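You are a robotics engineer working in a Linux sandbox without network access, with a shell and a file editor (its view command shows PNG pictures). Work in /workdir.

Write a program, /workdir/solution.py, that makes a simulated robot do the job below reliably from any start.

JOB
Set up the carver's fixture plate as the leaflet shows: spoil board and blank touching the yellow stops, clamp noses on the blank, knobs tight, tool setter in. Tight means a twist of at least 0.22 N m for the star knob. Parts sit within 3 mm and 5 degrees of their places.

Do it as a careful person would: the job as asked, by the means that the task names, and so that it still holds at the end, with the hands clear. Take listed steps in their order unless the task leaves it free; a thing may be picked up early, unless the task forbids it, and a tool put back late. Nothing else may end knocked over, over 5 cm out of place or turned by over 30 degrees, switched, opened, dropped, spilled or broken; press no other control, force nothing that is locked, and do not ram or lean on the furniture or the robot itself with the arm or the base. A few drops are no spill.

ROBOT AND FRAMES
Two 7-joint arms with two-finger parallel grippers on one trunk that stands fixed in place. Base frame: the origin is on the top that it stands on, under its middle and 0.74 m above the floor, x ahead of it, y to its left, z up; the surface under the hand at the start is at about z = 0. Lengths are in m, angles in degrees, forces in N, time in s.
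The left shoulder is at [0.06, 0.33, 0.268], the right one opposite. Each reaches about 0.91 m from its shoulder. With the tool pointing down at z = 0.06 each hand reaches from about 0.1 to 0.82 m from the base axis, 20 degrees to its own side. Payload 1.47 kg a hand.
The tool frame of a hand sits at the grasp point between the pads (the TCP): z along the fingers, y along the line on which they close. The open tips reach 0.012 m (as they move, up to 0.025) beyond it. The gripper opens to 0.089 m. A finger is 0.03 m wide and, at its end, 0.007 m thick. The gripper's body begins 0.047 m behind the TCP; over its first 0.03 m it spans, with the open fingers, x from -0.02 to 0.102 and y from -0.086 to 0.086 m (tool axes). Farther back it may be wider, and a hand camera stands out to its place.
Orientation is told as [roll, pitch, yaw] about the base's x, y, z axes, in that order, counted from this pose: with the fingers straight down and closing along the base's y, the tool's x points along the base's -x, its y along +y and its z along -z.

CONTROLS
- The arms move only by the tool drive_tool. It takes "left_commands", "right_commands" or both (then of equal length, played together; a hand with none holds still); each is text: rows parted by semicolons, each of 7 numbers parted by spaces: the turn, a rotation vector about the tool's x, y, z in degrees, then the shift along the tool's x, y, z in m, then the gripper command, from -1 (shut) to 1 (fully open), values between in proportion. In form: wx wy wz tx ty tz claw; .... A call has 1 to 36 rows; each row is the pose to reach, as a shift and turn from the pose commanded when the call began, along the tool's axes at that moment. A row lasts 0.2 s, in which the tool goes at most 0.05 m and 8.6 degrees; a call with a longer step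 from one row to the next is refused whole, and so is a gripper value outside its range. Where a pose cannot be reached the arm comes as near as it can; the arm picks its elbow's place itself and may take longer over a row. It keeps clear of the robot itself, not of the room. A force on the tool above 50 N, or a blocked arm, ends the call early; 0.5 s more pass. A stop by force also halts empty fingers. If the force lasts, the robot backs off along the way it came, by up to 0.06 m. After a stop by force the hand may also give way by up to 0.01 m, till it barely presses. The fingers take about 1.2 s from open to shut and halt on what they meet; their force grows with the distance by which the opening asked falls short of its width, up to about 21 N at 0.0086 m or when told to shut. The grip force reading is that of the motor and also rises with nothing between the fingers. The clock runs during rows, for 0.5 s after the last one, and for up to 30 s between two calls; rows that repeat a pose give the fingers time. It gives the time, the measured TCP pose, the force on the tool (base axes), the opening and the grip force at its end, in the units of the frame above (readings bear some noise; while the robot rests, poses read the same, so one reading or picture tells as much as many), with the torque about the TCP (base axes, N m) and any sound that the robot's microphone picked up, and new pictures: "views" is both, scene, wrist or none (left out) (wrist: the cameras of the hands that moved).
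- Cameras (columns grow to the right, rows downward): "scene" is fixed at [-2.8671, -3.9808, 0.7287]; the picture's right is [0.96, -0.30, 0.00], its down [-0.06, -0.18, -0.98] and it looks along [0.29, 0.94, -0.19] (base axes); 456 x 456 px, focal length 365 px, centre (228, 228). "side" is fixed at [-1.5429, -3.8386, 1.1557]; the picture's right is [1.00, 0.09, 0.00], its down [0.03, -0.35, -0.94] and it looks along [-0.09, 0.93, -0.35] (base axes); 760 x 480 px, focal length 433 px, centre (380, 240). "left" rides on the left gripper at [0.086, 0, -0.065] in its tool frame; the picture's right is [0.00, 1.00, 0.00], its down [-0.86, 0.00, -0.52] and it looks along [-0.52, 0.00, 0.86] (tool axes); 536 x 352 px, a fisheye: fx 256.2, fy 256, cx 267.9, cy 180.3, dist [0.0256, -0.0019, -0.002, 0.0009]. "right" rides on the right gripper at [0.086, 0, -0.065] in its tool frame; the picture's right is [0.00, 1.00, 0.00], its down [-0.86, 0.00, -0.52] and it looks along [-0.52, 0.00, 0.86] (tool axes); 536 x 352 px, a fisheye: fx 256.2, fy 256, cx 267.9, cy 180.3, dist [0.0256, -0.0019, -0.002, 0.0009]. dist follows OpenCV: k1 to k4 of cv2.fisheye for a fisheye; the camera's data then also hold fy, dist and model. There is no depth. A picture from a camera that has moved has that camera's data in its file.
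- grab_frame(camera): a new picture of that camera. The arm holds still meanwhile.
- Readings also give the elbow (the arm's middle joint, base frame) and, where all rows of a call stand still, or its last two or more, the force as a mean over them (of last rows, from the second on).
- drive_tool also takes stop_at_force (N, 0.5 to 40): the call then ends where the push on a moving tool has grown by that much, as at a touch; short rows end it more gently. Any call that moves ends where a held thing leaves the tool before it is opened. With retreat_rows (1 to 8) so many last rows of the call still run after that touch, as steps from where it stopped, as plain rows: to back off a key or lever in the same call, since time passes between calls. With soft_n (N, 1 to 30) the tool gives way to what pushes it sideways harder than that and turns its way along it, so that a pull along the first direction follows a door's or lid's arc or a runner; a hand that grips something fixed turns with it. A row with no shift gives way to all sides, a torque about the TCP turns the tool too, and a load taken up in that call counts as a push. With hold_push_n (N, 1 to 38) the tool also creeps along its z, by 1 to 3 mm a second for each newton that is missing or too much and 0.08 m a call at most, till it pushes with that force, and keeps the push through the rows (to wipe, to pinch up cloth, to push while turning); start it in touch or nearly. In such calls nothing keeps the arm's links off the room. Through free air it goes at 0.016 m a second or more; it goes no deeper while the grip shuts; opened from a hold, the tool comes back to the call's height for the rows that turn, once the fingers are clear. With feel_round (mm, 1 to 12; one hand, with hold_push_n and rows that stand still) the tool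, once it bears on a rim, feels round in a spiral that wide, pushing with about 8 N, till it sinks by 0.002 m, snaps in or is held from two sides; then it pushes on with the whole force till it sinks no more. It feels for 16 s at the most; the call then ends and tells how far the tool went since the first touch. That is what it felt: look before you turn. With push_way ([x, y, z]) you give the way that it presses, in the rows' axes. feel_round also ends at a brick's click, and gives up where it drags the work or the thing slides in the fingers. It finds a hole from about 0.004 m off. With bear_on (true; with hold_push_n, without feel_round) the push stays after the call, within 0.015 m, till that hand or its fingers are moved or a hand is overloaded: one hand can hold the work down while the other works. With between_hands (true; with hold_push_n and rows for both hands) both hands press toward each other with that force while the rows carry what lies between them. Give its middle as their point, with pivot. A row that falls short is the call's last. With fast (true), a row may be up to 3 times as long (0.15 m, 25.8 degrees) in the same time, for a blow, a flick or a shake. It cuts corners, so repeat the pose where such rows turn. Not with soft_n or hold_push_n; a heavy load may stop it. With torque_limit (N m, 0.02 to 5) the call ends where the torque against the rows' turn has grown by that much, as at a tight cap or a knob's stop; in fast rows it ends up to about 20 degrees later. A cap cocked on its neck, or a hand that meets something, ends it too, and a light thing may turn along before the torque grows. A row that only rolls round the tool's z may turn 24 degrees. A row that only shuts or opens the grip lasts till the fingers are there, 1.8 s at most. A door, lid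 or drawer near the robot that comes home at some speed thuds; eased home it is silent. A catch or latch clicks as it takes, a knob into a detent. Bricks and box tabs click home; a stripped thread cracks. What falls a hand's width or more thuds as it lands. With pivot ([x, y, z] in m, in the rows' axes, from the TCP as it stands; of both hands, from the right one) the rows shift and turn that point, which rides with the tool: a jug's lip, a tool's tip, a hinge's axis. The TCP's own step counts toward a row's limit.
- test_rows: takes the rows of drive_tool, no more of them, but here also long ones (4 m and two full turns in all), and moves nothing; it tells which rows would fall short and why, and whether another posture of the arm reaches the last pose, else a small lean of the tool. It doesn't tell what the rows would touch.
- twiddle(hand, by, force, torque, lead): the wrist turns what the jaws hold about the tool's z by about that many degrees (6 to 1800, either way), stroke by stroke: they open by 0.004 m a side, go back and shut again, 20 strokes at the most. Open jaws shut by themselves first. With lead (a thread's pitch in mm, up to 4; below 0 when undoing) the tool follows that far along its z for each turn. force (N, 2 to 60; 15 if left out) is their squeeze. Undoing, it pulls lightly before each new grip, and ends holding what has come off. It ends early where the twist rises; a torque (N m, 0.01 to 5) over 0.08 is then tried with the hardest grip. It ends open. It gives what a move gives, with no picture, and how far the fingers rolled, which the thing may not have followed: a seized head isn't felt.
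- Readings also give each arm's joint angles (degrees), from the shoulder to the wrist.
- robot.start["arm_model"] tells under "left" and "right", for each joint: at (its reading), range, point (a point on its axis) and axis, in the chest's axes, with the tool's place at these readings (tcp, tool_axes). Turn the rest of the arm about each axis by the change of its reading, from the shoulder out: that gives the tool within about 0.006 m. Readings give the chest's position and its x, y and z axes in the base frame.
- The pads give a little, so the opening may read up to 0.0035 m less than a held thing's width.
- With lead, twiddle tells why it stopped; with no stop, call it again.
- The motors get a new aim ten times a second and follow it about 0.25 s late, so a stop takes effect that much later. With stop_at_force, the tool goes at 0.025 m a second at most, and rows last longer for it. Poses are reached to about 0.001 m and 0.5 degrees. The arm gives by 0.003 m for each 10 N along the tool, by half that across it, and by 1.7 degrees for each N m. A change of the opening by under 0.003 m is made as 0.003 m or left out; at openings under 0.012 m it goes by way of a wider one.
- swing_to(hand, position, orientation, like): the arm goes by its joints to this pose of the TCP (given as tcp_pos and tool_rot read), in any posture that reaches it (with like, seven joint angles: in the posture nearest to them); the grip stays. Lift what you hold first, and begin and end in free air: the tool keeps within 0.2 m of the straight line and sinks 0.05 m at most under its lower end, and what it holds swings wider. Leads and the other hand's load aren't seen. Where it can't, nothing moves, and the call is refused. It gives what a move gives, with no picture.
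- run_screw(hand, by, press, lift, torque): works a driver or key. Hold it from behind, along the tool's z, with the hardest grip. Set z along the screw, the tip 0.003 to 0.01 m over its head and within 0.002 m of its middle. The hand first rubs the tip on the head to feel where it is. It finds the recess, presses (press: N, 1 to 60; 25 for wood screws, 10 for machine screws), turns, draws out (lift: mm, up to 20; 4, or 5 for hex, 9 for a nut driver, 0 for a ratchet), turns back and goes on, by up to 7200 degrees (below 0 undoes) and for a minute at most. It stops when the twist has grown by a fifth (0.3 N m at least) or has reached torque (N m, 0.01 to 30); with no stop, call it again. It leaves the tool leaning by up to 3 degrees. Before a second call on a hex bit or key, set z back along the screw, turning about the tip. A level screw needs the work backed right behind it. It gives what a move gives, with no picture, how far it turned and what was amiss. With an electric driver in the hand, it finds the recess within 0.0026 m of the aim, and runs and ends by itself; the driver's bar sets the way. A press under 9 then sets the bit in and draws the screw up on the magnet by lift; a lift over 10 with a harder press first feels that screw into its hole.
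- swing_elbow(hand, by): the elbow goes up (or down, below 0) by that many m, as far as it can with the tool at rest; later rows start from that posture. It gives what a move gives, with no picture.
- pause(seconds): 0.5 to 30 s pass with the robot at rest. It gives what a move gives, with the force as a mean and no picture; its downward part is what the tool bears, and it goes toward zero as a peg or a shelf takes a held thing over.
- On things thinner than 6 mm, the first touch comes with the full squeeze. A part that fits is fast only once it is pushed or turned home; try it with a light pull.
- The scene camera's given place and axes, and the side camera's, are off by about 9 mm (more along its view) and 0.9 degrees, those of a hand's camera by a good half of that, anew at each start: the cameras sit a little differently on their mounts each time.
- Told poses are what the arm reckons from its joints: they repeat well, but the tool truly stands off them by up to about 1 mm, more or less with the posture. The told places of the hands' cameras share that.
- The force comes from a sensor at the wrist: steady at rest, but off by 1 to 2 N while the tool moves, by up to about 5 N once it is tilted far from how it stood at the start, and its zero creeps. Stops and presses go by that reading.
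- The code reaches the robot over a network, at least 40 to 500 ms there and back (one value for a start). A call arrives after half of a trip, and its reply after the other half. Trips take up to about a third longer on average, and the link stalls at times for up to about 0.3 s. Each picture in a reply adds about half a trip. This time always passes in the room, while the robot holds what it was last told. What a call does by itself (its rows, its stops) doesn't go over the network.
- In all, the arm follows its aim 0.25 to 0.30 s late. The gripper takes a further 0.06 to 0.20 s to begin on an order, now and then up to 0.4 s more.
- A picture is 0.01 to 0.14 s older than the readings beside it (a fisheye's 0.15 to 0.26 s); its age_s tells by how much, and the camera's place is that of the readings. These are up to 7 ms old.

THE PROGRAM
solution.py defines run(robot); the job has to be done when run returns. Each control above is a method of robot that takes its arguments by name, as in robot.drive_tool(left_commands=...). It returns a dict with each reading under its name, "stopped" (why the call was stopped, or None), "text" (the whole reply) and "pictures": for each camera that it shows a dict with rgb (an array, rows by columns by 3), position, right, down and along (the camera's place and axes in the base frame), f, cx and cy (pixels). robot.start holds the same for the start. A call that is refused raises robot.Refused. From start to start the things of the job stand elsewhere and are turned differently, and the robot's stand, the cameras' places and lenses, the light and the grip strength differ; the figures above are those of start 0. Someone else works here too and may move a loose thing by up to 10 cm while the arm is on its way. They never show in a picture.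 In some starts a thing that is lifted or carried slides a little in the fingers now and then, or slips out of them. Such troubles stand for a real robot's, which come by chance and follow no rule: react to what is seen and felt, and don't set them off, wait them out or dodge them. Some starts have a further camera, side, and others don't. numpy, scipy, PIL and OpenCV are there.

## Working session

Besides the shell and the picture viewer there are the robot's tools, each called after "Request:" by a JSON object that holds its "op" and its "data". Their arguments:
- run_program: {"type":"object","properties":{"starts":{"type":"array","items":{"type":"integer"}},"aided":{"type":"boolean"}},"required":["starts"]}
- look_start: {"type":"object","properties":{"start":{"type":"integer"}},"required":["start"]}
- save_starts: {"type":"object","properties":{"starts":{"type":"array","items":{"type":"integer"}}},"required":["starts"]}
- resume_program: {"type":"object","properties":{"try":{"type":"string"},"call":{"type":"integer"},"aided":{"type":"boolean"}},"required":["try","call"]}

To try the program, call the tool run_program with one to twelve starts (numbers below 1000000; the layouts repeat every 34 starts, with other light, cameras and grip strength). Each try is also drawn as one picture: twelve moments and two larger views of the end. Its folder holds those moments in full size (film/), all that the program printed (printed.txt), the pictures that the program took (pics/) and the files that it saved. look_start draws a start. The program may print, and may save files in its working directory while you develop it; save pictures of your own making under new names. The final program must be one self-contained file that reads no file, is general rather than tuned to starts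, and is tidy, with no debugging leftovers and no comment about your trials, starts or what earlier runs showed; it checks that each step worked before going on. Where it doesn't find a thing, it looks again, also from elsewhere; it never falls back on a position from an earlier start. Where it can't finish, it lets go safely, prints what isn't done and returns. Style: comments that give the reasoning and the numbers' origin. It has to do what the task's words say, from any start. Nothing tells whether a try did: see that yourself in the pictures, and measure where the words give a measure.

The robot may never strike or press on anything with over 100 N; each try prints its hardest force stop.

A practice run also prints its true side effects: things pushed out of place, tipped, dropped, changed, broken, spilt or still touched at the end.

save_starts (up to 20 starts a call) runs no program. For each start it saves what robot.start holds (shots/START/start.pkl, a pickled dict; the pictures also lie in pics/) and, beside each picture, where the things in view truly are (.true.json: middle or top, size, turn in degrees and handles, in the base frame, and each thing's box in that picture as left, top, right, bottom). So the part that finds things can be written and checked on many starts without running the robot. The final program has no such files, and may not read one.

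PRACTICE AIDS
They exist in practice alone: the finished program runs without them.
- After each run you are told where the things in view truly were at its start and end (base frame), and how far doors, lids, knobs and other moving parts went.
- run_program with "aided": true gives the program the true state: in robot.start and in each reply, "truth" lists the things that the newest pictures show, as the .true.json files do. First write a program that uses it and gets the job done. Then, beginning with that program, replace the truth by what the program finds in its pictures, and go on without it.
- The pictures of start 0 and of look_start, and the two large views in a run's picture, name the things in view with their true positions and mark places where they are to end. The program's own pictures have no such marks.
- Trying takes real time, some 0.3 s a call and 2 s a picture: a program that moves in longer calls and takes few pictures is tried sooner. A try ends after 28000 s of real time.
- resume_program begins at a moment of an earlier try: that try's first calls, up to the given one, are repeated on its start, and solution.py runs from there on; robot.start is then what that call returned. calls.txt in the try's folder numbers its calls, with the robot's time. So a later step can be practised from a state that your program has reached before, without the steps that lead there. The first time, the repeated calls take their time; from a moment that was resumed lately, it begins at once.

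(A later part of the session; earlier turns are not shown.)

```bash
cd /workdir && cat src/a_parts.py src/b_vision.py
```

```text
"""Set up the carver's fixture plate in the leaflet's order.

Stops, spoil board, blank, heel posts, clamps, knobs and tool setter are found with the hand
cameras by fitting their outlines, carried by whichever arm has room, and seated by touch.
Lengths are in m and angles in degrees unless a name says otherwise; poses are 4 x 4 matrices.
"""
import collections
import copy
import functools
import itertools

import cv2
import numpy as np
from numpy.linalg import inv, norm
from scipy.ndimage import maximum_filter1d
from scipy.optimize import least_squares
from scipy.sparse.csgraph import dijkstra
from scipy.spatial import ConvexHull
from scipy.spatial.distance import cdist
from scipy.spatial.transform import Rotation

# ------------------------------------------------------------------------------------ geometry

X, Y, Z = np.eye(3)


class Trouble(Exception):
    """A step did not work out; the message says why."""


def pose(rotation=np.eye(3), position=(0, 0, 0)):
    T = np.eye(4)
    T[:3, :3], T[:3, 3] = rotation, position
    return T


def shift(position):
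    return pose(position=position)


def turn(axis, degrees):
    return pose(Rotation.from_rotvec(np.multiply(axis, degrees), degrees=True).as_matrix())


def apply(T, points):
    return np.asarray(points) @ T[:3, :3].T + T[:3, 3]


def unit(v):
    return v / (norm(v, axis=-1, keepdims=True) + 1e-12)


def angle(u, v):
    return np.degrees(np.arccos(np.clip(unit(u) @ unit(v), -1, 1)))


def rotation_between(A, B):
    """Rotation vector (radians, base axes) that takes pose A's axes to pose B's."""
    return Rotation.from_matrix(B[:3, :3] @ A[:3, :3].T).as_rotvec()


def blend(A, B, share):
    R = Rotation.from_rotvec(share * rotation_between(A, B)).as_matrix() @ A[:3, :3]
    return pose(R, A[:3, 3] + share * (B[:3, 3] - A[:3, 3]))


def ramp(value, low, high):
    return np.clip((value - low) / (high - low), 0, 1)


def disc(radius):
    return cv2.getStructuringElement(cv2.MORPH_ELLIPSE, (2 * radius + 1,) * 2)


def lathe(*profile):
    """Corners of a convex turned body, from (radius, height) pairs."""
    a = np.radians(np.arange(0, 360, 15))
    return np.vstack([np.c_[r * np.cos(a), r * np.sin(a), np.full(len(a), z)] for r, z in profile])


def box(low, high):
    return np.array(list(itertools.product(*zip(low, high))))


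def slab(length, width, height):
    return box((-length / 2, -width / 2, 0), (length / 2, width / 2, height))


def beyond(corners, points):
    """How far points lie outside a convex body as seen from above, below zero inside."""
    sides = ConvexHull(corners[:, :2]).equations
    return (points[..., :2] @ sides[:, :2].T + sides[:, 2]).max(-1)


def skin(pieces, spacing=0.004):
    """Points that cover the surfaces of convex pieces, for clearance checks."""
    points = []
    for piece in pieces:
        for a, b, c in piece[ConvexHull(piece).simplices]:
            n = int(max(norm(b - a), norm(c - a), norm(c - b)) / spacing) + 1
            i, j = np.triu_indices(n + 1)
            points.append(a + np.outer(i / n, b - a) + np.outer((j - i) / n, c - a))
    points = np.vstack(points)
    return points[np.unique(np.round(points / spacing * 1.3), axis=0, return_index=True)[1]]


# ------------------------------------------------------------------------------- the kit's parts
# All sizes are those of the kit, measured from close views with a calibrated hand camera.
# A part's frame has its origin in the middle of its underside and z up as it is fitted.

class Shape:
    """A kind of part.

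    pieces: convex bodies in its colour;
    marks: bodies in another colour, each with the side from which it hides the pieces;
    rests: (turn, yaws, rarity) for each way it can lie on a level top;
    pinches: (closing axis, width, point to hold, how far the tips may pass below that point);
    spin: the turn about z after which it looks the same again;
    reversed: the turn that stands the pieces on their heads in the same place, which only the marks give away.
    """

    def __init__(self, name, pieces, rests, pinches=(), spin=360, marks=(), count=1):
        self.name, self.pieces, self.rests, self.pinches = name, pieces, rests, pinches
        self.spin, self.marks, self.count, self.kind = spin, marks, count, self
        self.corners = np.vstack(list(pieces) + [corners for corners, _ in marks])
        self.height = self.corners[:, 2].max()
        self.middle = Z * self.height / 2
        self.radius = norm(self.corners - self.middle, axis=1).max()
        self.skin = skin(pieces)
        self.reversed = shift((pieces[0][:, 2].min() + pieces[0][:, 2].max()) * Z) @ UPSIDE_DOWN

    def looking(self, pieces):
        """The same kind of part with another outline."""
        other = copy.copy(self)
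        other.pieces, other.marks = pieces, ()
        return other

    def lowest(self, T):
        return apply(T, self.corners)[:, 2].min()

    def resting(self, turned, xy, level):
        """The pose with the given turn, its middle over xy and its lowest point on level."""
        return shift([*(np.asarray(xy[:2]) - apply(turned, self.middle)[:2]), level - self.lowest(turned)]) @ turned


UPRIGHT, UPSIDE_DOWN, ON_SIDE, ON_END = np.eye(4), turn(X, 180), turn(X, 90), turn(Y, -90)
ROUND = 15
ROUND_RESTS = [(UPRIGHT, [0], 0), (ON_END, range(0, 360, 20), 0.03), (UPSIDE_DOWN, [0], 0.1)]
FLAT_RESTS, EDGE_RESTS = [(UPRIGHT, range(0, 180, 10), 0)], [(ON_SIDE, range(0, 180, 10), 0.05)]
SPIGOT = 0.013
GRIP_SPOTS = (0, -0.025, 0.025, -0.05, 0.05, -0.075, 0.075)


def pin_shape(name, radius, height):
    """The tips end 6 mm above the head's shoulder, and so above the plate; lying, it can also be held endwise."""
    pieces = [lathe((0.0033, 0), (0.0045, 0.002), (0.0045, SPIGOT)), lathe((radius, SPIGOT), (radius, height))]
    pinches = [(Y, 2 * radius, 0.029 * Z, 0.01), (Z, height, height / 2 * Z, 0.006)]
    return Shape(name, pieces, ROUND_RESTS, pinches, ROUND, count=3)


def board_shape(name, thickness):
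    """Held 25 mm off the middle, the fingers come down between the studs and the stops; on edge, by its faces."""
    pinches = [(axis, width, np.array([x, 0, thickness / 2]), 0.003)
               for axis, width in ((Y, 0.056), (Z, thickness)) for x in GRIP_SPOTS]
    return Shape(name, [slab(0.18, 0.056, thickness)], FLAT_RESTS, pinches, 180)


STOP = pin_shape("yellow stop", 0.008, 0.036)
POST = pin_shape("red heel post", 0.011, 0.041)
SPOIL = board_shape("spoil board", 0.010)
BLANK = board_shape("blank", 0.018)
BLOCK = Shape("post block", [slab(0.17, 0.096, 0.02)], FLAT_RESTS)

# The clamp's x points to its bevelled nose; the hole lies off the middle, toward the nose.
CLAMP_HOLE = np.array([0.009, 0, 0])
CLAMP = Shape(
    "strap clamp",
    [np.array([(x, y, z) for y in (-0.012, 0.012)
               for x, z in ((0.041, 0), (0.041, 0.003), (0.028, 0.01), (-0.041, 0.01), (-0.041, 0))])],
    [(UPRIGHT, range(0, 360, 12), 0), (ON_END, range(0, 360, 30), 0.1),
     (ON_SIDE, range(0, 360, 12), 0.2), (inv(ON_SIDE), range(0, 360, 12), 0.2)],
    [(axis, width, np.array([x, 0, 0.005]), 0.003)
     for x in (0.009, -0.008, 0.021, -0.028) for axis, width in ((Y, 0.024), (Z, 0.01))]
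    + [(X, 0.082, 0.005 * Z, 0.004)],
    marks=[(lathe((0.0045, 0.01)) + CLAMP_HOLE, Z), (lathe((0.0045, 0)) + CLAMP_HOLE, -Z)], count=3)

# Six lobes round a core, on a brass hub. The first lobe lies on x, so pads along y meet two each.
# Toppled, it stands on one lobe or two, or leans at 52 degrees on two and the hub.
KNOB = Shape(
    "star knob",
    [lathe((0.0145, 0.011), (0.0145, 0.023))]
    + [apply(turn(Z, a), lathe((0.005, 0.011), (0.005, 0.023))[::2] + 0.0125 * X) for a in range(0, 360, 60)],
    [(UPRIGHT, range(0, 60, 15), 0), (UPSIDE_DOWN, range(0, 60, 15), 0.1)]
    + [(toppled, range(0, 360, 20), 0.1) for toppled in (ON_END, ON_SIDE, turn(X, 52))],
    [(Y, 0.032, 0.017 * Z, 0.008), (Z, 0.023, 0.0115 * Z, 0.008)], 60,
    [(lathe((0.008, 0), (0.008, 0.011)), 0 * Z)], count=3)

SETTER = Shape("tool setter", [lathe((0.0152, 0), (0.016, 0.0008), (0.016, 0.0255))],
               [(UPRIGHT, [0], 0), (ON_END, range(0, 360, 20), 0.1), (UPSIDE_DOWN, [0], 0.1)],
               [(Y, 0.032, 0.02 * Z, 0.007)], ROUND, [(lathe((0.009, 0.0255), (0.009, 0.031)), Z)])

PINS, BOARDS, WOODS = (STOP, POST), (SPOIL, BLANK), (SPOIL, BLANK, BLOCK)
COLOURS = [(STOP,), (POST,), WOODS, (CLAMP,), (KNOB,), (SETTER,)]
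SHAPES = sum(COLOURS, ())

# The plate's frame has its origin on the top face, under the blank's middle, with x toward the
# leaflet and y toward the end stop, as the leaflet's view from above has it.
PLATE_TOP = 0.018
PLATE_BODY = box((-0.11, -0.145, -PLATE_TOP), (0.11, 0.145, 0))
STOP_HOLES = [(0, 0.0982), (0.0362, 0.05), (0.0362, -0.05)]
# A pin can shift this far off its hole's axis before it bears on the wall.
PLAY = 0.0008
POST_HOLES = [(0.088, 0), (-0.088, 0.048), (-0.088, -0.048)]
POCKET, POCKET_DEPTH = (0.07, -0.108), 0.008
SUNK = {STOP: SPIGOT, POST: SPIGOT, SETTER: POCKET_DEPTH}
STACK = SPOIL.height + BLANK.height
STUDS = [(0.05, 0), (-0.05, 0.048), (-0.05, -0.048)]
STUD_HEIGHT = 0.045
STUD_BODIES = [lathe((0.004, 0), (0.004, STUD_HEIGHT)) + (*xy, 0) for xy in STUDS]
PLAIN_HOLES = [(0.088, 0.1), (0.088, 0.05), (0.088, -0.05), (-0.04, 0.125), (-0.04, -0.125),
               (-0.088, 0.1), (-0.088, 0), (-0.088, -0.1)]
# Circles to sight on: (middle, outer radius, the part whose colour it has).
DARK = "dark hole"
RINGS = ([(xy, 0.012, STOP) for xy in STOP_HOLES] + [(xy, 0.012, POST) for xy in POST_HOLES]
         + [(POCKET, 0.0233, SETTER)])
CIRCLES = RINGS + [(xy, 0.0049, DARK) for xy in PLAIN_HOLES]

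# The leaflet leans back on a stand, at 60 degrees; its frame has its origin in the middle of its foot.
LEAFLET_BODY = np.array([(x, y, z) for y in (-0.21, 0.21) for x, z in ((0, 0), (0.15, 0.265), (0.193, 0))])
LEAFLET_FACES = np.vstack([np.unique(ConvexHull(LEAFLET_BODY).equations.round(6), axis=0), (0, 0, 1, -0.265)])

# The robot's fixed parts as balls (x, y, z, radius): the mast's foot and bracket, its pole, which
# leans back by 1 in 4, and its head; then the column under a shoulder, from the shoulder's foot.
MAST = np.array([(0, 0, 0.02, 0.055), (0, 0, 0.07, 0.045), (0.04, 0, 0.1, 0.037), (-0.05, 0, 0.1, 0.04)]
                + [(0.03 - z / 4, 0, z, 0.025) for z in np.arange(0.13, 0.77, 0.03)] + [(-0.16, 0, 0.82, 0.07)])
COLUMN = np.array([(0, 0, 0.01, 0.068)] + [(0, 0, z, 0.057) for z in np.arange(0.05, 0.24, 0.045)])
COLUMN_BODIES = [lathe((0.066, 0), (0.066, 0.014)), lathe((0.052, 0), (0.052, 0.3))]

# ------------------------------------------------------------------------------------- the hand

FULL_OPENING = 0.089
FINGER_WIDTH = 0.03
PAD_HALF_WIDTH = FINGER_WIDTH / 2 + 0.001
NO_LOAD = np.zeros((0, 3))
# The tool's axes at zero roll, pitch and yaw, and the camera's nominal mount, both as specified.
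TOOL_DOWN = pose(np.diag([-1.0, 1, -1]))
CAMERA_MOUNT = pose(np.array([Y, unit(np.array([-0.856, 0, -0.517])), unit(np.array([-0.517, 0, 0.856]))]).T,
                    (0.086, 0, -0.065))


def tip_reach(opening):
    """How far the tips stand beyond the TCP: they swing on links of 55 mm (from touching a top)."""
    return np.sqrt(0.055 ** 2 - ((opening - 0.017) / 2) ** 2) - 0.0296


def hand_boxes(opening):
    """The gripper as (low, high) boxes in its tool frame, sized from the other hand's pictures."""
    w, tip = opening / 2, tip_reach(opening)
    finger = [((-PAD_HALF_WIDTH, w, tip - 0.04), (PAD_HALF_WIDTH, w + 0.007, tip)),
              ((-0.009, w, tip - 0.042), (0.009, w + 0.0135, tip - 0.007)),
              ((-0.015, w - 0.004, tip - 0.058), (0.015, w + 0.025, tip - 0.04)),
              ((-0.015, 0.02, tip - 0.1), (0.015, min(w + 0.05, 0.087), tip - 0.058))]
    mirrored = [((a[0], -b[1], a[2]), (b[0], -a[1], b[2])) for a, b in finger]
    body = [((-0.024, -0.054, -0.08), (0.034, 0.054, -0.047)),
            ((-0.036, -0.054, -0.17), (0.038, 0.054, -0.08)),
            ((-0.057, -0.02, -0.125), (-0.03, 0.02, -0.078)),
            ((0.035, -0.01, -0.127), (0.08, 0.01, -0.088)),
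            ((0.074, -0.016, -0.1), (0.11, 0.016, -0.062)),
            ((-0.046, -0.046, -0.29), (0.046, 0.046, -0.17))]
    return np.array(finger + mirrored + body)


def hand_corners(opening):
    return np.vstack([box(low, high) for low, high in hand_boxes(opening)])


@functools.cache
def hand_skin(*openings):
    """Points all over the hand, with its fingers at each of the openings."""
    fingers = [box(*size) for opening in openings for size in hand_boxes(opening)[:8]]
    return np.vstack([skin(fingers, 0.004), skin([box(*size) for size in hand_boxes(0)[8:]], 0.009),
                      *(hand_corners(opening) for opening in openings)])


@functools.cache
def hand_shell(opening):
    """A coarser skin, for keeping the hand off the walls and the leaflet."""
    return np.vstack([skin([box(*size) for size in hand_boxes(opening)[:-1]], 0.025), hand_corners(opening)[:-8]])


def tool_pose(position, yaw, pitch=0):
    return shift(position) @ turn(Z, yaw) @ turn(Y, pitch) @ TOOL_DOWN
# --------------------------------------------------------------------------------------- seeing

ANY = "any colour"


def sample(image, uv):
    uv = uv.astype(np.float32)
    flat = uv.reshape(len(uv), -1, 2)
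    out = cv2.remap(image, flat[..., 0], flat[..., 1], cv2.INTER_LINEAR, borderMode=cv2.BORDER_REPLICATE)
    return out.reshape(uv.shape[:-1] + image.shape[2:])


def chroma(rgb):
    """Log ratios red/green and green/blue, which shade leaves alone, and log brightness."""
    log = np.log(cv2.GaussianBlur(rgb.astype(np.float32), (0, 0), 0.8) + 3)
    return log[..., 0] - log[..., 1], log[..., 1] - log[..., 2], log[..., 1]


def bench_tint(rgb):
    """The bench's colour ratios in a wide view, which cancel the camera's colour cast.

    Nearly all of such a view is grey or the yellower bench, so the two are split on green/blue.
    """
    a, b, light = chroma(rgb)
    pale = (abs(a - 0.1) < 0.3) & (abs(b - 0.12) < 0.33) & (light > np.log(60))
    a, b = a[pale], b[pale]
    split = np.percentile(b, [5, 95]).mean()
    for _ in range(6):
        split = (np.median(b[b > split]) + np.median(b[b <= split])) / 2
    return np.median(a[b > split]), np.median(b[b > split])


class View:
    """A hand camera's picture, with the pose of the tool that it rode on.

    The images derived from it take 12 MB, so only those in use are kept; copies of a view share them.
    """

    def __init__(self, picture, side, tool, mount, tint):
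        self.rgb = np.asarray(picture["rgb"])
        self.focal = np.array([picture["f"], picture.get("fy", picture["f"])])
        self.centre = np.array([picture["cx"], picture["cy"]])
        self.dist = np.asarray(picture["dist"])
        self.side, self.tool, self.tint = side, tool, tint
        self.set_mount(mount)
        # The lens draws a circle of about 280 px; outside it the picture is black.
        v, u = np.indices(self.rgb.shape[:2])
< truncated lines 340-589 >
...aps) - prior * state)
        state += step
        T = (shift(pivot + axes @ state[:3]) @ pose(Rotation.from_rotvec(axes @ state[3:6]).as_matrix())
             @ shift(-pivot) @ guess)


def blobs(mask, least):
    """(pixels, middle) of each patch of a mask that is at least so large, the largest first."""
    _, labels, stats, middles = cv2.connectedComponentsWithStats(mask.astype(np.uint8))
    order = 1 + np.argsort(-stats[1:, cv2.CC_STAT_AREA])
    return [(labels == k, middles[k]) for k in order if stats[k, cv2.CC_STAT_AREA] >= least]


def guess_poses(view, shape, patch, levels, rests):
    """The few resting poses that best account for a patch of colour, each with its rarity."""
    pixels = np.argwhere(patch)[:, ::-1]
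    low, high, middle = pixels.min(0), pixels.max(0), pixels.mean(0)
    rim = int(1.3 * shape.radius * view.focal[0] / norm(view.ground(middle, max(levels)) - view.eye)) + 4
    # A covered pixel counts +1 if it belongs to the patch, -1 if it has another colour, 0 if hidden.
    evidence = np.where(patch, 1, np.minimum(2 * view.mask(shape) - 1, 0)) * view.usable(shape)
    evidence = np.pad(evidence.astype(np.float32), rim)[low[1]:high[1] + 2 * rim + 1, low[0]:high[0] + 2 * rim + 1]
    scored = []
    for level, (turned, yaws, rarity) in itertools.product(levels, rests):
        for yaw in yaws:
            rest, uv, score = turn(Z, yaw) @ turned, middle, 0
            height = apply(shape.resting(rest, (0, 0), level), shape.middle)[2]
            # Seen aslant, a board's outline changes so much with its place that it is drawn anew where it matched.
            for _ in range(3 if shape in WOODS else 1):
                image, origin = view.silhouette(shape, shape.resting(rest, view.ground(uv, height), level))
                if (np.array(image.shape) <= evidence.shape).all():
                    _, score, _, corner = cv2.minMaxLoc(cv2.matchTemplate(evidence, image, cv2.TM_CCORR))
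                    uv = uv + low - rim + corner - origin
            scored.append((score * (1 - rarity), shape.resting(rest, view.ground(uv, height), level),
                           rarity + 0.1 * (level > min(levels))))
    scored.sort(key=lambda guess: -guess[0])
    guesses = []
    for score, T, rarity in scored:
        fresh = all(norm(rotation_between(T, other)) > 0.5 or abs(T[2, 3] - other[2, 3]) > 0.005
                    for other, _ in guesses)
        # The best of each way to rest is tried too, and the upright pose always, as it is by far the likeliest.
        first = all(norm(T[2, :3] - other[2, :3]) > 0.1 for other, _ in guesses)
        least = 0.8 * (T[2, 2] < 0.9) if first else 0.8 if fresh and len(guesses) < 4 else 1
        if score > max(least * scored[0][0], 0):
            guesses.append((T, rarity))
    return guesses


def tumbles(view, shape, T):
    """Where a dropped board that seems to rest in a pose may really be, leaning on something."""
    seen = view.project(apply(T, shape.middle))
    for roll, pitch in itertools.product((0, -30, 30), (0, -12, 12)):
        rest = shape.resting(pose(T[:3, :3]) @ turn(Y, pitch) @ turn(X, roll), (0, 0), shape.lowest(T))
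        yield shift(view.ground(seen, apply(rest, shape.middle)[2]) * (1, 1, 0)) @ rest


def hole_doubt(view, T):
    """A clamp's outline is nearly the same both ways round; the dark hole tells its nose end."""
    if abs(T[2, 2]) < 0.7:
        return 0.0
    face = lathe((0.002, 0.01 * (T[2, 2] > 0)))
    hole, other = (view.project(apply(T, face + sign * CLAMP_HOLE)) for sign in (1, -1))
    blue = view.colours()[2] + np.log(view.mask(CLAMP) + 0.3)
    return 0.3 * ramp(sample(blue, hole).mean() - sample(blue, other).mean(), -0.1, 0.2)


def end_doubt(view, shape, T):
    """A knob's star and the setter's body look the same from both ends.

    The share of the part on which the hub or the button is amiss tells them apart.
    """
    mark = shape.marks[0][0]
    body, end = view.cover([apply(T, piece) for piece in shape.pieces]), view.cover([apply(T, mark)])
    hidden = (apply(inv(T), view.eye) - mark.mean(0))[2] * (mark.mean(0) - shape.middle)[2] < 0
    shown = view.mask(STOP) if shape is KNOB else 1 - view.mask(SETTER)
    return (abs(shown - (end & ~(body & hidden))) * (body | end) * view.clear).sum() / max((body | end).sum(), 1)


class Part:
    """One thing on the bench, in the pose that best suits the views that show it.

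    held: its pose in the tool frame while it is in a hand; place: its pose on the plate once fitted;
    picked: the poses from which it has been picked up so far.
    """

    def __init__(self, shape, guesses, views, askew=()):
        self.shape, self.held, self.place, self.picked = shape, None, None, []
        self.settle(guesses, views, askew)

    def settle(self, guesses, views, askew=(), may_lean=False):
        """Take the best of the resting guesses; where none suits well, also of the rough ones in askew."""
        def tried(guess, rarity, leeway):
            T, misfit = fit(self.shape, guess, views, leeway, searches=(24, 14) * (leeway is ANYWHERE) + (8, 5, 3, 3))
            # It cannot have sunk into what it lies on.
            T = shift(max(self.shape.lowest(guess) * (leeway is RESTING) - self.shape.lowest(T), 0) * Z) @ T
            T = T @ self.shape.reversed if self.shape in BOARDS and T[2, 2] < 0 else T
            doubt = hole_doubt(views[-1], T) if self.shape is CLAMP else 0
            if self.shape in (KNOB, SETTER):
                both = (T, T @ self.shape.reversed) if abs(T[2, 2]) < 0.3 else (T,)
                doubt, T = min(((np.mean([end_doubt(view, self.shape, T) for view in views]), T) for T in both),
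                               key=lambda pair: pair[0])
            return misfit + rarity + doubt, misfit, T, rarity

        results = sorted((tried(T, rarity, RESTING) for T, rarity in guesses), key=lambda result: result[0])
        self.guesses = [(T, rarity) for _, _, T, rarity in results]
        results += [tried(T, 0.08, ANYWHERE) for T in askew]
        # Of a small part, only views from different sides can tell that it leans on something.
        if may_lean and results[0][1] > 0.25 and spread(views, apply(results[0][2], self.shape.middle)) > 25:
            results += [tried(T, rarity + 0.13, ANYHOW) for T, rarity in self.guesses[:3]]
        _, self.misfit, self.T, _ = min(results, key=lambda result: result[0])
        self.views, self.dropped = views, bool(askew)

    def take_in(self, sighting, may_lean):
        """Weigh a new sighting together with the earlier views that bear it out."""
        earlier = [view for view in self.views if sighting.shown_in(view)]
        earlier.sort(key=lambda view: -norm(view.eye - sighting.middle))
        kept = self.guesses[:1] if earlier and self.shape is sighting.shape else []
        self.shape = sighting.shape
        guesses = [(T @ CLAMP.reversed if self.shape is CLAMP and T[:3, 2] @ self.T[:3, 2] < -0.5 else T, rarity)
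                   for T, rarity in sighting.guesses + kept]
        self.settle(guesses, earlier[-2:] + sighting.views, [self.T, sighting.T] * sighting.dropped, may_lean)

    def shown_in(self, view):
        seen, coloured = view.agreement(self.shape, self.T)
        return seen > 0.6 and coloured > 0.55

    @property
    def middle(self):
        return apply(self.T, self.shape.middle)

    @property
    def range(self):
        return min((norm(self.middle - view.eye) for view in self.views), default=1.0)

    @property
    def certain(self):
        """Seen from close by; anything but an upright pose that suits well also needs a second view."""
        plain = self.lean < 3 and self.misfit < 0.28 and not self.dropped
        return self.range < 0.27 and self.misfit < 0.45 and (plain or spread(self.views, self.middle) > 25)

    @property
    def lean(self):
        return angle(self.T[:3, 2], Z)

    @property
    def bodies(self):
        return [apply(self.T, piece) for piece in (*self.shape.pieces, *(corners for corners, _ in self.shape.marks))]


def spread(views, point):
    """The widest angle between the lines on which views see a point."""
    return max(angle(a.eye - point, b.eye - point) for a in views for b in views)


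def sight_circle(view, plate, xy, radius, shape):
    """The pixel of the middle of a ring or hole on the plate, or None if its rim isn't all seen."""
    spokes = lathe((1, 0))
    centre = np.array([*xy, 0.0])
    for search in (5, 2):
        rim = centre + radius * spokes
        uv = view.project(apply(plate, rim))
        outward = view.project(apply(plate, rim + 0.001 * spokes)) - uv
        if not view.at(view.clear, uv).all():
            return None
        offset, found = view.edges(shape, uv, unit(outward), search)
        grown = 0.001 * offset / norm(outward, axis=1)
        for limit in (0.003, 0.001, 0.0005):
            if found.sum() < 19:
                return None
            terms = np.c_[spokes[:, :2], np.ones(len(spokes))]
            change = np.linalg.lstsq(terms[found], grown[found], rcond=None)[0]
            found &= abs(grown - terms @ change) < limit
        centre[:2] += change[:2]
    return view.project(apply(plate, centre)) if found.sum() >= 19 and abs(change[2]) < 0.0012 else None


def find_plate(views):
    """A rough pose of the plate from its pattern of coloured rings, or None."""
    marks = [(shape, view.ground(middle, PLATE_TOP)[:2]) for view in views for shape in (STOP, POST, SETTER)
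             for _, middle in blobs((view.mask(shape) > 0.5) & view.clear, 20)]
    if not marks:
        return None
    spots = np.array([spot for _, spot in marks])
    rings = np.array([xy for xy, _, _ in RINGS])
    alike = np.array([[shape is colour for shape, _ in marks] for _, _, colour in RINGS])
    best = (4.0, None)
    for (i, m), (j, n) in itertools.combinations(np.argwhere(alike), 2):
        drawn, seen = rings[j] - rings[i], spots[n] - spots[m]
        if i == j or abs(norm(drawn) - norm(seen)) > 0.012:
            continue
        T = turn(Z, np.degrees(np.arctan2(seen[1], seen[0]) - np.arctan2(drawn[1], drawn[0])))
        T[:3, 3] = [*((spots[m] + spots[n] - T[:2, :2] @ (rings[i] + rings[j])) / 2), PLATE_TOP]
        gaps = norm((rings @ T[:2, :2].T + T[:2, 3])[:, None] - spots, axis=2) + ~alike
        score = np.maximum(1 - (gaps.min(1) / 0.015) ** 2, 0).sum()
        if score > best[0]:
            best = (score, T)
    return best[1]


def calibrate(views, plate):
    """The camera's true mount and the plate's pose, from views with the wrist turned in between.

    A mount error turns with the wrist while the plate stays put, which tells the two apart; the
    rings' known spacing gives the camera's height. Returns the mount, the plate and the rms (px).
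    """
    def unpack(v):
        return (CAMERA_MOUNT @ pose(Rotation.from_rotvec(v[3:6]).as_matrix(), v[:3]),
                shift([v[6], v[7], 0]) @ plate @ turn(Z, np.degrees(v[8])))

    def gaps(v):
        mount, found = unpack(v)
        for view in views:
            view.set_mount(mount)
        errors = [view.project(apply(found, [*xy, 0])) - uv for view, xy, uv in sightings]
        return np.r_[np.ravel(errors), v[:3] / 0.01, v[3:6] / 0.02]

    sightings, v = [], np.zeros(9)
    for view in views:
        rough = find_plate([view])
        if rough is not None:
            sightings += [(view, xy, uv) for xy, radius, shape in RINGS
                          if (uv := sight_circle(view, rough, xy, radius, shape)) is not None]
    for _ in range(3):
        if len(sightings) < 12:
            return None, None, np.inf
        result = least_squares(gaps, v, x_scale=0.001, loss="soft_l1", f_scale=0.4)
        v, errors = result.x, gaps(result.x)[:-6]
        sightings = [(view, xy, uv) for view in views for xy, radius, shape in CIRCLES
                     if (uv := sight_circle(view, unpack(v)[1], xy, radius, shape)) is not None]
    return *unpack(v), np.sqrt(np.mean(errors ** 2))


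def plate_seen_from(view, plate, near):
    """The plate as this one view has it, best near a point: cancels the arm's posture error."""
    rows, gaps = [], []
    for xy, radius, shape in CIRCLES:
        uv = sight_circle(view, plate, xy, radius, shape)
        if uv is not None:
            spot = apply(plate, [*xy, 0])
            error = 0.2 + 4 * norm((spot - near)[:2])
            rows.append((view.project(spot + 1e-4 * np.eye(3)) - view.project(spot)).T / 1e-4 / error)
            gaps.append((uv - view.project(spot)) / error)
    if len(rows) < 2:
        return plate
    rows, gaps = np.vstack(rows), np.concatenate(gaps)
    # The arm is told to within about 1 mm, and most of that is already in its own calibration.
    move = least_squares(lambda d: np.r_[rows @ d - gaps, d / (0.001, 0.001, 0.0005)], np.zeros(3),
                         x_scale=0.001, loss="soft_l1").x
    return shift(move) @ plate


def bench_share(views, points):
    """For points on the bench's level: how often they have its colour, and how often they are seen."""
    hits, seen = 0, 0
    for view in views:
        uv = view.project(points)
        visible = view.at(view.clear, uv)
        a, b, _ = view.colours()
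        hits = hits + (visible & view.at((abs(a) < 0.11) & (abs(b) < 0.125), uv))
        seen = seen + visible
    return hits, seen


def bench_edge(views, start, direction, across):
    """How far from start the bench's colour reaches along a direction, over a strip across it."""
    steps = np.arange(0, 0.9, 0.005)
    points = start + steps[:, None, None] * direction + across[:, None] * np.cross(Z, direction)
    hits, seen = bench_share(views, points)
    # The edge is where the evidence for the bench's colour stops adding up.
    last = np.cumsum(hits.sum(1) - 0.3 * seen.sum(1)).argmax()
    return steps[last] if hits[last].any() and seen[last + 1:last + 8].sum() >= 20 else None


def find_leaflet(views, plate):
    """The leaflet's pose: bench colour lies just outside its foot and lower sides, none inside."""
    foot, side = np.linspace(-0.205, 0.205, 30), np.linspace(0.005, 0.1, 10)
    slope = unit(LEAFLET_BODY[1] - LEAFLET_BODY[0])

    def border(inset):
        return np.vstack([np.outer(foot, Y) + inset * (slope if inset > 0 else X)]
                         + [np.outer(side, slope) + sign * (0.21 - inset) * Y for sign in (1, -1)])

    best = plate @ shift([0.19, 0, -PLATE_TOP])
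    for inset, reach, swing, count in ((0.02, 0.14, 6, 15), (0.008, 0.024, 3, 9), (0.003, 0.006, 1, 7)):
        steps = np.linspace(-reach, reach, count)
        poses = [best @ shift([x, y, 0]) @ turn(Z, a)
                 for x in steps for y in steps for a in np.linspace(-swing, swing, 5)]
        inside, outside = (np.array([apply(T, points) for T in poses]) for points in (border(inset), border(-inset)))
        scores = bench_share(views, outside)[0].sum(1) - 2 * bench_share(views, inside)[0].sum(1)
        best = poses[scores.argmax()]
    return best
```

```bash
cd /workdir && sed -n 45,300p src/b_vision.py
```

```text
        self.set_mount(mount)
        # The lens draws a circle of about 280 px; outside it the picture is black.
        v, u = np.indices(self.rgb.shape[:2])
        self.clear = np.hypot(u - self.centre[0], v - self.centre[1]) < 1.03 * self.focal[0]
        self.clear[:2] = self.clear[-2:] = self.clear[:, :2] = self.clear[:, -2:] = False
        self.on_bench = self.clear.copy()
        self.painted = {}

    def __hash__(self):
        return id(self.rgb)

    def __eq__(self, other):
        return self.rgb is other.rgb

    @functools.lru_cache(4)
    def colours(self):
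        """The two colour ratios against the bench's, and the brightness."""
        a, b, light = chroma(self.rgb)
        return a - self.tint[0], b - self.tint[1], light

    @functools.lru_cache(4)
    def linear(self):
        """Blur mixes light linearly, so edges are located in gamma-free values."""
        return cv2.GaussianBlur((self.rgb.astype(np.float32) / 255) ** 2.2, (0, 0), 0.5)

    def set_mount(self, mount):
        self.T = self.tool @ mount
        self.eye = self.T[:3, 3]

    def local(self, points):
        return (np.asarray(points) - self.eye) @ self.T[:3, :3]

    def lens(self, local):
        r = np.hypot(local[..., 0], local[..., 1]) + 1e-12
        theta = np.minimum(np.arctan2(r, local[..., 2]), 1.6)
        bent = theta * np.polyval([*self.dist[::-1], 1], theta ** 2)
        return self.centre + self.focal * local[..., :2] * (bent / r)[..., None]

    def project(self, points):
        return self.lens(self.local(points))

    def ground(self, uv, level):
        """Where the rays through pixels meet a level plane; rays that miss it end far away."""
        d = (np.asarray(uv) - self.centre) / self.focal
        bent = theta = norm(d, axis=-1, keepdims=True) + 1e-12
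        for _ in range(4):
            theta = bent / np.polyval([*self.dist[::-1], 1], theta ** 2)
        ray = np.concatenate([d / bent * np.sin(theta), np.cos(theta)], -1) @ self.T[:3, :3].T
        return self.eye + ray * (level - self.eye[2]) / np.minimum(ray[..., 2:], -1e-3)

    def at(self, mask, uv):
        """A mask's values at pixels, False outside the picture."""
        u, v = np.round(uv[..., 0]).astype(int), np.round(uv[..., 1]).astype(int)
        inside = (u >= 0) & (u < mask.shape[1]) & (v >= 0) & (v < mask.shape[0])
        return inside & mask[v * inside, u * inside]

    def cover(self, bodies, grow=0):
        """The pixels that convex bodies (corners in the base frame) cover."""
        mask = np.zeros(self.clear.shape, np.uint8)
        for corners in bodies:
            local = self.local(corners)
            if local[:, 2].max() < 0.005:
                continue
            local[:, 2] = np.maximum(local[:, 2], 0.005)
            rim = local[cv2.convexHull((local[:, :2] / local[:, 2:]).astype(np.float32), returnPoints=False)[:, 0]]
            # Straight edges bend in a fisheye, so each is drawn in pieces.
            t = np.linspace(0, 1, 2 + 60 // len(rim), endpoint=False)[:, None]
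            rim = (rim[:, None] * (1 - t) + np.roll(rim, -1, 0)[:, None] * t).reshape(-1, 3)
            cv2.fillPoly(mask, [np.round(self.lens(rim) * 8).astype(np.int32)], 1, shift=3)
        return cv2.dilate(mask, disc(grow)) > 0

    @functools.lru_cache(12)
    def mask(self, shape):
        """How much each pixel looks like the shape's colour, from 0 to 1.

        The limits lie between the parts' typical ratios against the bench: yellow (0.2, 1.4),
        red (1.3, -0.1), blue (-0.6, -0.8), green (-0.85, 0.35), wood (0.2, 0.1), any grey
        (-0.1, -0.25). They lean toward grey because glare pales the colours.
        """
        a, b, _ = self.colours()
        if shape.kind is STOP:
            return ramp(b - 0.6 * np.maximum(a, 0), 0.3, 0.55) * ramp(a, -0.35, -0.2) * ramp(a, 0.7, 0.5)
        if shape.kind is POST:
            return ramp(a - 0.8 * b, 0.35, 0.6) * ramp(a, 0.22, 0.38)
        if shape.kind is CLAMP:
            return ramp(-a - b, 0.55, 0.8) * ramp(-b, 0.33, 0.45)
        if shape.kind is SETTER:
            return ramp(b - a, 0.08, 0.28) * ramp(-a, 0.1, 0.24)
        if shape.kind is KNOB:
            return self.knob_mask()
        return ramp(a - 0.25 * b, 0.05, 0.11) * ramp(a, 0.5, 0.38) * ramp(b, 0.55, 0.42)

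    def knob_mask(self):
        """A knob is colourless and darker than what lies round it; in glare only a little darker.

        Its sides take the bench's tint, but are 1.7 darker (log units) where shadows are 1.1 at most.
        Toppled, it shows its hub, as yellow as a stop; the star is taken to go on behind that.
        """
        a, b, light = self.colours()
        small = cv2.resize(light, None, fx=0.25, fy=0.25, interpolation=cv2.INTER_AREA)
        around = cv2.morphologyEx(small, cv2.MORPH_CLOSE, np.ones((25, 25), np.uint8))
        darker = cv2.resize(around, light.shape[::-1]) - light
        grey = ramp(np.hypot(a + 0.09, b + 0.25), 0.26, 0.16)
        on_bench = ramp(darker, 0.12, 0.3) * ramp(-b, 0.09, 0.17) * self.on_bench
        side = ramp(darker, 1.15, 1.45) * ramp(np.hypot(a + 0.03, b + 0.08), 0.2, 0.12)
        star = np.maximum(grey * np.maximum(ramp(darker, 0.55, 0.85), on_bench), side)
        closed = cv2.morphologyEx(star, cv2.MORPH_CLOSE, np.ones((41, 41), np.uint8))
        return np.maximum(star, np.minimum(closed, cv2.dilate(self.mask(STOP), disc(3))))

    def wood_kind(self, patch):
        """Against the bench round it, the blank is 0.0 yellower and 0.5 darker (log units),
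        the spoil board 0.06 and 0.25, the block 0.19 and 0.05."""
        a, b, light = self.colours()
        around = (cv2.dilate(patch.astype(np.uint8), disc(14)) > 0) & self.clear & self.on_bench
        around &= (abs(a) < 0.06) & (abs(b) < 0.12)
        tone = np.median(b[patch])
        if around.sum() > 50:
            darker = np.percentile(light[around], 70) - np.median(light[patch])
            tone += 0.08 * (0.38 - darker) - np.median(b[around])
        return BLANK if tone < 0.028 else SPOIL if tone < 0.135 else BLOCK

    def edges(self, shape, uv, normal, search):
        """How far along each outward normal the shape's colour ends (px), and where it does.

        In place of a shape, DARK asks for the end of a dark patch and ANY for any change of colour.
        """
        steps = np.arange(-search - 3, search + 3.1, 0.5)
        along = uv[:, None] + normal[:, None] * steps[:, None]
        if shape is ANY:
            values = np.dstack([sample(image, along) for image in self.colours()]) * (1, 1, 0.6)
        else:
            values = sample(self.colours()[2], along) / -0.6 if shape is DARK else sample(self.mask(shape), along)
        total = np.cumsum(values, 1)
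        k = np.arange(6, len(steps) - 6)
        drop = (total[:, k - 1] - total[:, k - 5] - total[:, k + 4] + total[:, k]) / 4
        if shape is ANY:
            change = norm(drop, axis=2)
            drop = (change == maximum_filter1d(change, 7, axis=1)) * change / (change + 0.08)
        best = (drop - 0.15 * abs(steps[k]) / search).argmax(1)
        offset, found = steps[k][best], drop[np.arange(len(uv)), best] > 0.5
        # The true edge lies where the colour is half way from the inside's to the outside's.
        for _ in range(2):
            across = offset[:, None] + np.linspace(-2.5, 2.5, 11)
            colours = sample(self.linear(), uv[:, None] + normal[:, None] * across[..., None])
            span = colours[:, :1] - colours[:, -1:]
            share = ((colours - colours[:, -1:]) * span).sum(2) / ((span ** 2).sum(2) + 1e-9)
            share = np.clip(share, 0, 1)
            offset = offset + np.clip(0.5 * (share.sum(1) - 0.5) - 2.5, -1, 1)
        return offset, found

    def marks(self, shape, T):
        """The shape's marks that face the camera."""
        sight = unit(self.eye - apply(T, shape.middle)) @ T[:3, :3]
        return [corners for corners, facing in shape.marks if sight @ facing > 0.15]

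    def outline(self, shape, T):
        """Points (part frame) on the visible outline, their pixels and their outward normals.

        The setter's glossy side may mirror the bench, so the green's inner edge round its button counts too.
        """
        pieces = shape.pieces + [mark[mark[:, 2] == shape.height] for mark in self.marks(shape, T) if shape is SETTER]
        local = [self.local(apply(T, piece)) for piece in pieces]
        flat = [self.focal * p[:, :2] / np.maximum(p[:, 2:], 0.01) for p in local]
        hulls = [cv2.convexHull(p.astype(np.float32), returnPoints=False)[:, 0] for p in flat]
        rims = [p[hull] for p, hull in zip(flat, hulls)]
        sides = [np.roll(rim, -1, 0) - rim for rim in rims]
        points, ahead = [], []
        for n, (piece, hull) in enumerate(zip(pieces, hulls)):
            sense = 1 if n < len(shape.pieces) else -1
            ends = np.r_[0, np.cumsum(norm(sides[n], axis=1))]
            spots = np.arange(0.5, ends[-1], max(1.5, ends[-1] / 250))
            i = np.searchsorted(ends, spots) - 1
            t = ((spots - ends[i]) / (ends[i + 1] - ends[i]))[:, None]
            spot, free = rims[n][i] + t * sides[n][i], np.ones(len(i), bool)
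            for m in set(range(len(rims))) - {n}:
                outward = unit(sides[m])[:, ::-1] * (1, -1)
                free &= sense * ((spot[:, None] - rims[m]) * outward).sum(2).max(1) > 0.7
            start, end = piece[hull[i]], piece[np.roll(hull, -1)[i]]
            points.append((start + t * (end - start))[free])
            ahead.append(points[-1] + sense * 0.0005 * unit(end - start)[free])
        points = np.vstack(points)
        uv = self.project(apply(T, points))
        normal = unit(self.project(apply(T, np.vstack(ahead))) - uv)[:, ::-1] * (1, -1)
        seen = self.at(self.usable(shape), uv)
        return points[seen], uv[seen], normal[seen]

    def usable(self, shape):
        """Pixels that are neither hidden nor painted in the shape's colour."""
        return self.clear & ~self.painted[shape.kind] if shape.kind in self.painted else self.clear

    def silhouette(self, shape, T):
        """The shape's own colour as a small 0/1 picture, and that picture's top left pixel."""
        rims = [self.project(apply(T, piece)) for piece in shape.pieces]
        if shape.radius > 0.08:
            rims = [self.project(apply(T, shape.skin[::7]))]
        origin = np.floor(np.vstack(rims).min(0)).astype(int)
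        size = np.ceil(np.vstack(rims).max(0)).astype(int) - origin + 1
        image = np.zeros(size[::-1], np.float32)
        marks = [self.project(apply(T, corners)) for corners in self.marks(shape, T)]
        for value, group in ((1, rims), (0, marks)):
            for rim in group:
                cv2.fillConvexPoly(image, cv2.convexHull(np.round((rim - origin) * 8).astype(np.int32)), value, shift=3)
        return image, origin

    def agreement(self, shape, T):
        """Shares of the silhouette that are in sight (over paint, by half), and of those that have the colour."""
        image, origin = self.silhouette(shape, T)
        uv = np.argwhere(image > 0)[:, ::-1] + origin
        clear, uv = self.at(self.clear, uv).sum(), uv[self.at(self.usable(shape), uv)]
        return ((clear + len(uv)) / max(2 * image.sum(), 1),
                self.mask(shape)[uv[:, 1], uv[:, 0]].mean() if len(uv) else 0.0)


# How far a pose may stray from its first guess: shifts along, then turns (radians) about x, y, z.
RESTING = np.array([0.05, 0.05, 0.0003, 0.004, 0.004, 0.5])
ANYHOW = np.array([0.05, 0.05, 0.006, 0.3, 0.3, 0.5])
ANYWHERE = np.array([0.05, 0.05, 0.02, 0.5, 0.5, 0.5])


def fit(shape, guess, views, leeway=RESTING, axes=np.eye(3), searches=(8, 5, 3, 3), colour=None):
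    """Move a pose until the shape's outline lies on the edges in the views.

    Returns the pose and its misfit: 0 if every outline point has an edge on it, 1 if none has
    one within 1.5 px. Blur fattens or thins a shape, so each view gets an outline width of its
    own; all but the last may also slip a little, as the arm's error differs with its posture.
    """
    T, state = guess, np.zeros(6 + 3 * len(views))
    pivot = apply(guess, shape.middle)
    prior = np.r_[leeway, [0.3, 0.4, 0.4] * (len(views) - 1), 0.3, 0.01, 0.01] ** -2.0
    for search in (*searches, None):
        rows, gaps, total = [], [], 0
        for n, view in enumerate(views):
            points, uv, normal = view.outline(shape, T)
            if len(points) < 8:
                continue
            own = np.kron(np.eye(len(views))[n], np.c_[np.ones(len(uv)), normal])
            offset, found = view.edges(colour or shape, uv + normal * (own @ state[6:])[:, None], normal, search or 3)
            total += len(points)
            world = apply(T, points)
            moves = [*axes.T, *(np.cross(axis, world - apply(T, shape.middle)) for axis in axes.T)]
            slopes = [((view.project(world + 1e-5 * move) - uv) * normal).sum(1) / 1e-5 for move in moves]
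            rows.append(np.c_[np.transpose(slopes), own][found])
            gaps.append(offset[found])
        if not rows:
            return T, 1.0
        rows, gaps = np.vstack(rows), np.concatenate(gaps)
        if search is None:
            return T, 1 - np.maximum(1 - (gaps / 1.5) ** 2, 0).sum() / total
        step = np.zeros(len(state))
        for scale in (search, search / 2, search / 4, search / 5):
            # Neighbouring edge points err together, so each counts as if it were good to 1 px only.
            weight = 1 / (1 + ((gaps - rows @ step) / scale) ** 2) ** 2
            step = np.linalg.solve(rows.T * weight @ rows + np.diag(prior), rows.T @ (weight * gaps) - prior * state)
        state += step
        T = (shift(pivot + axes @ state[:3]) @ pose(Rotation.from_rotvec(axes @ state[3:6]).as_matrix())
             @ shift(-pivot) @ guess)
```

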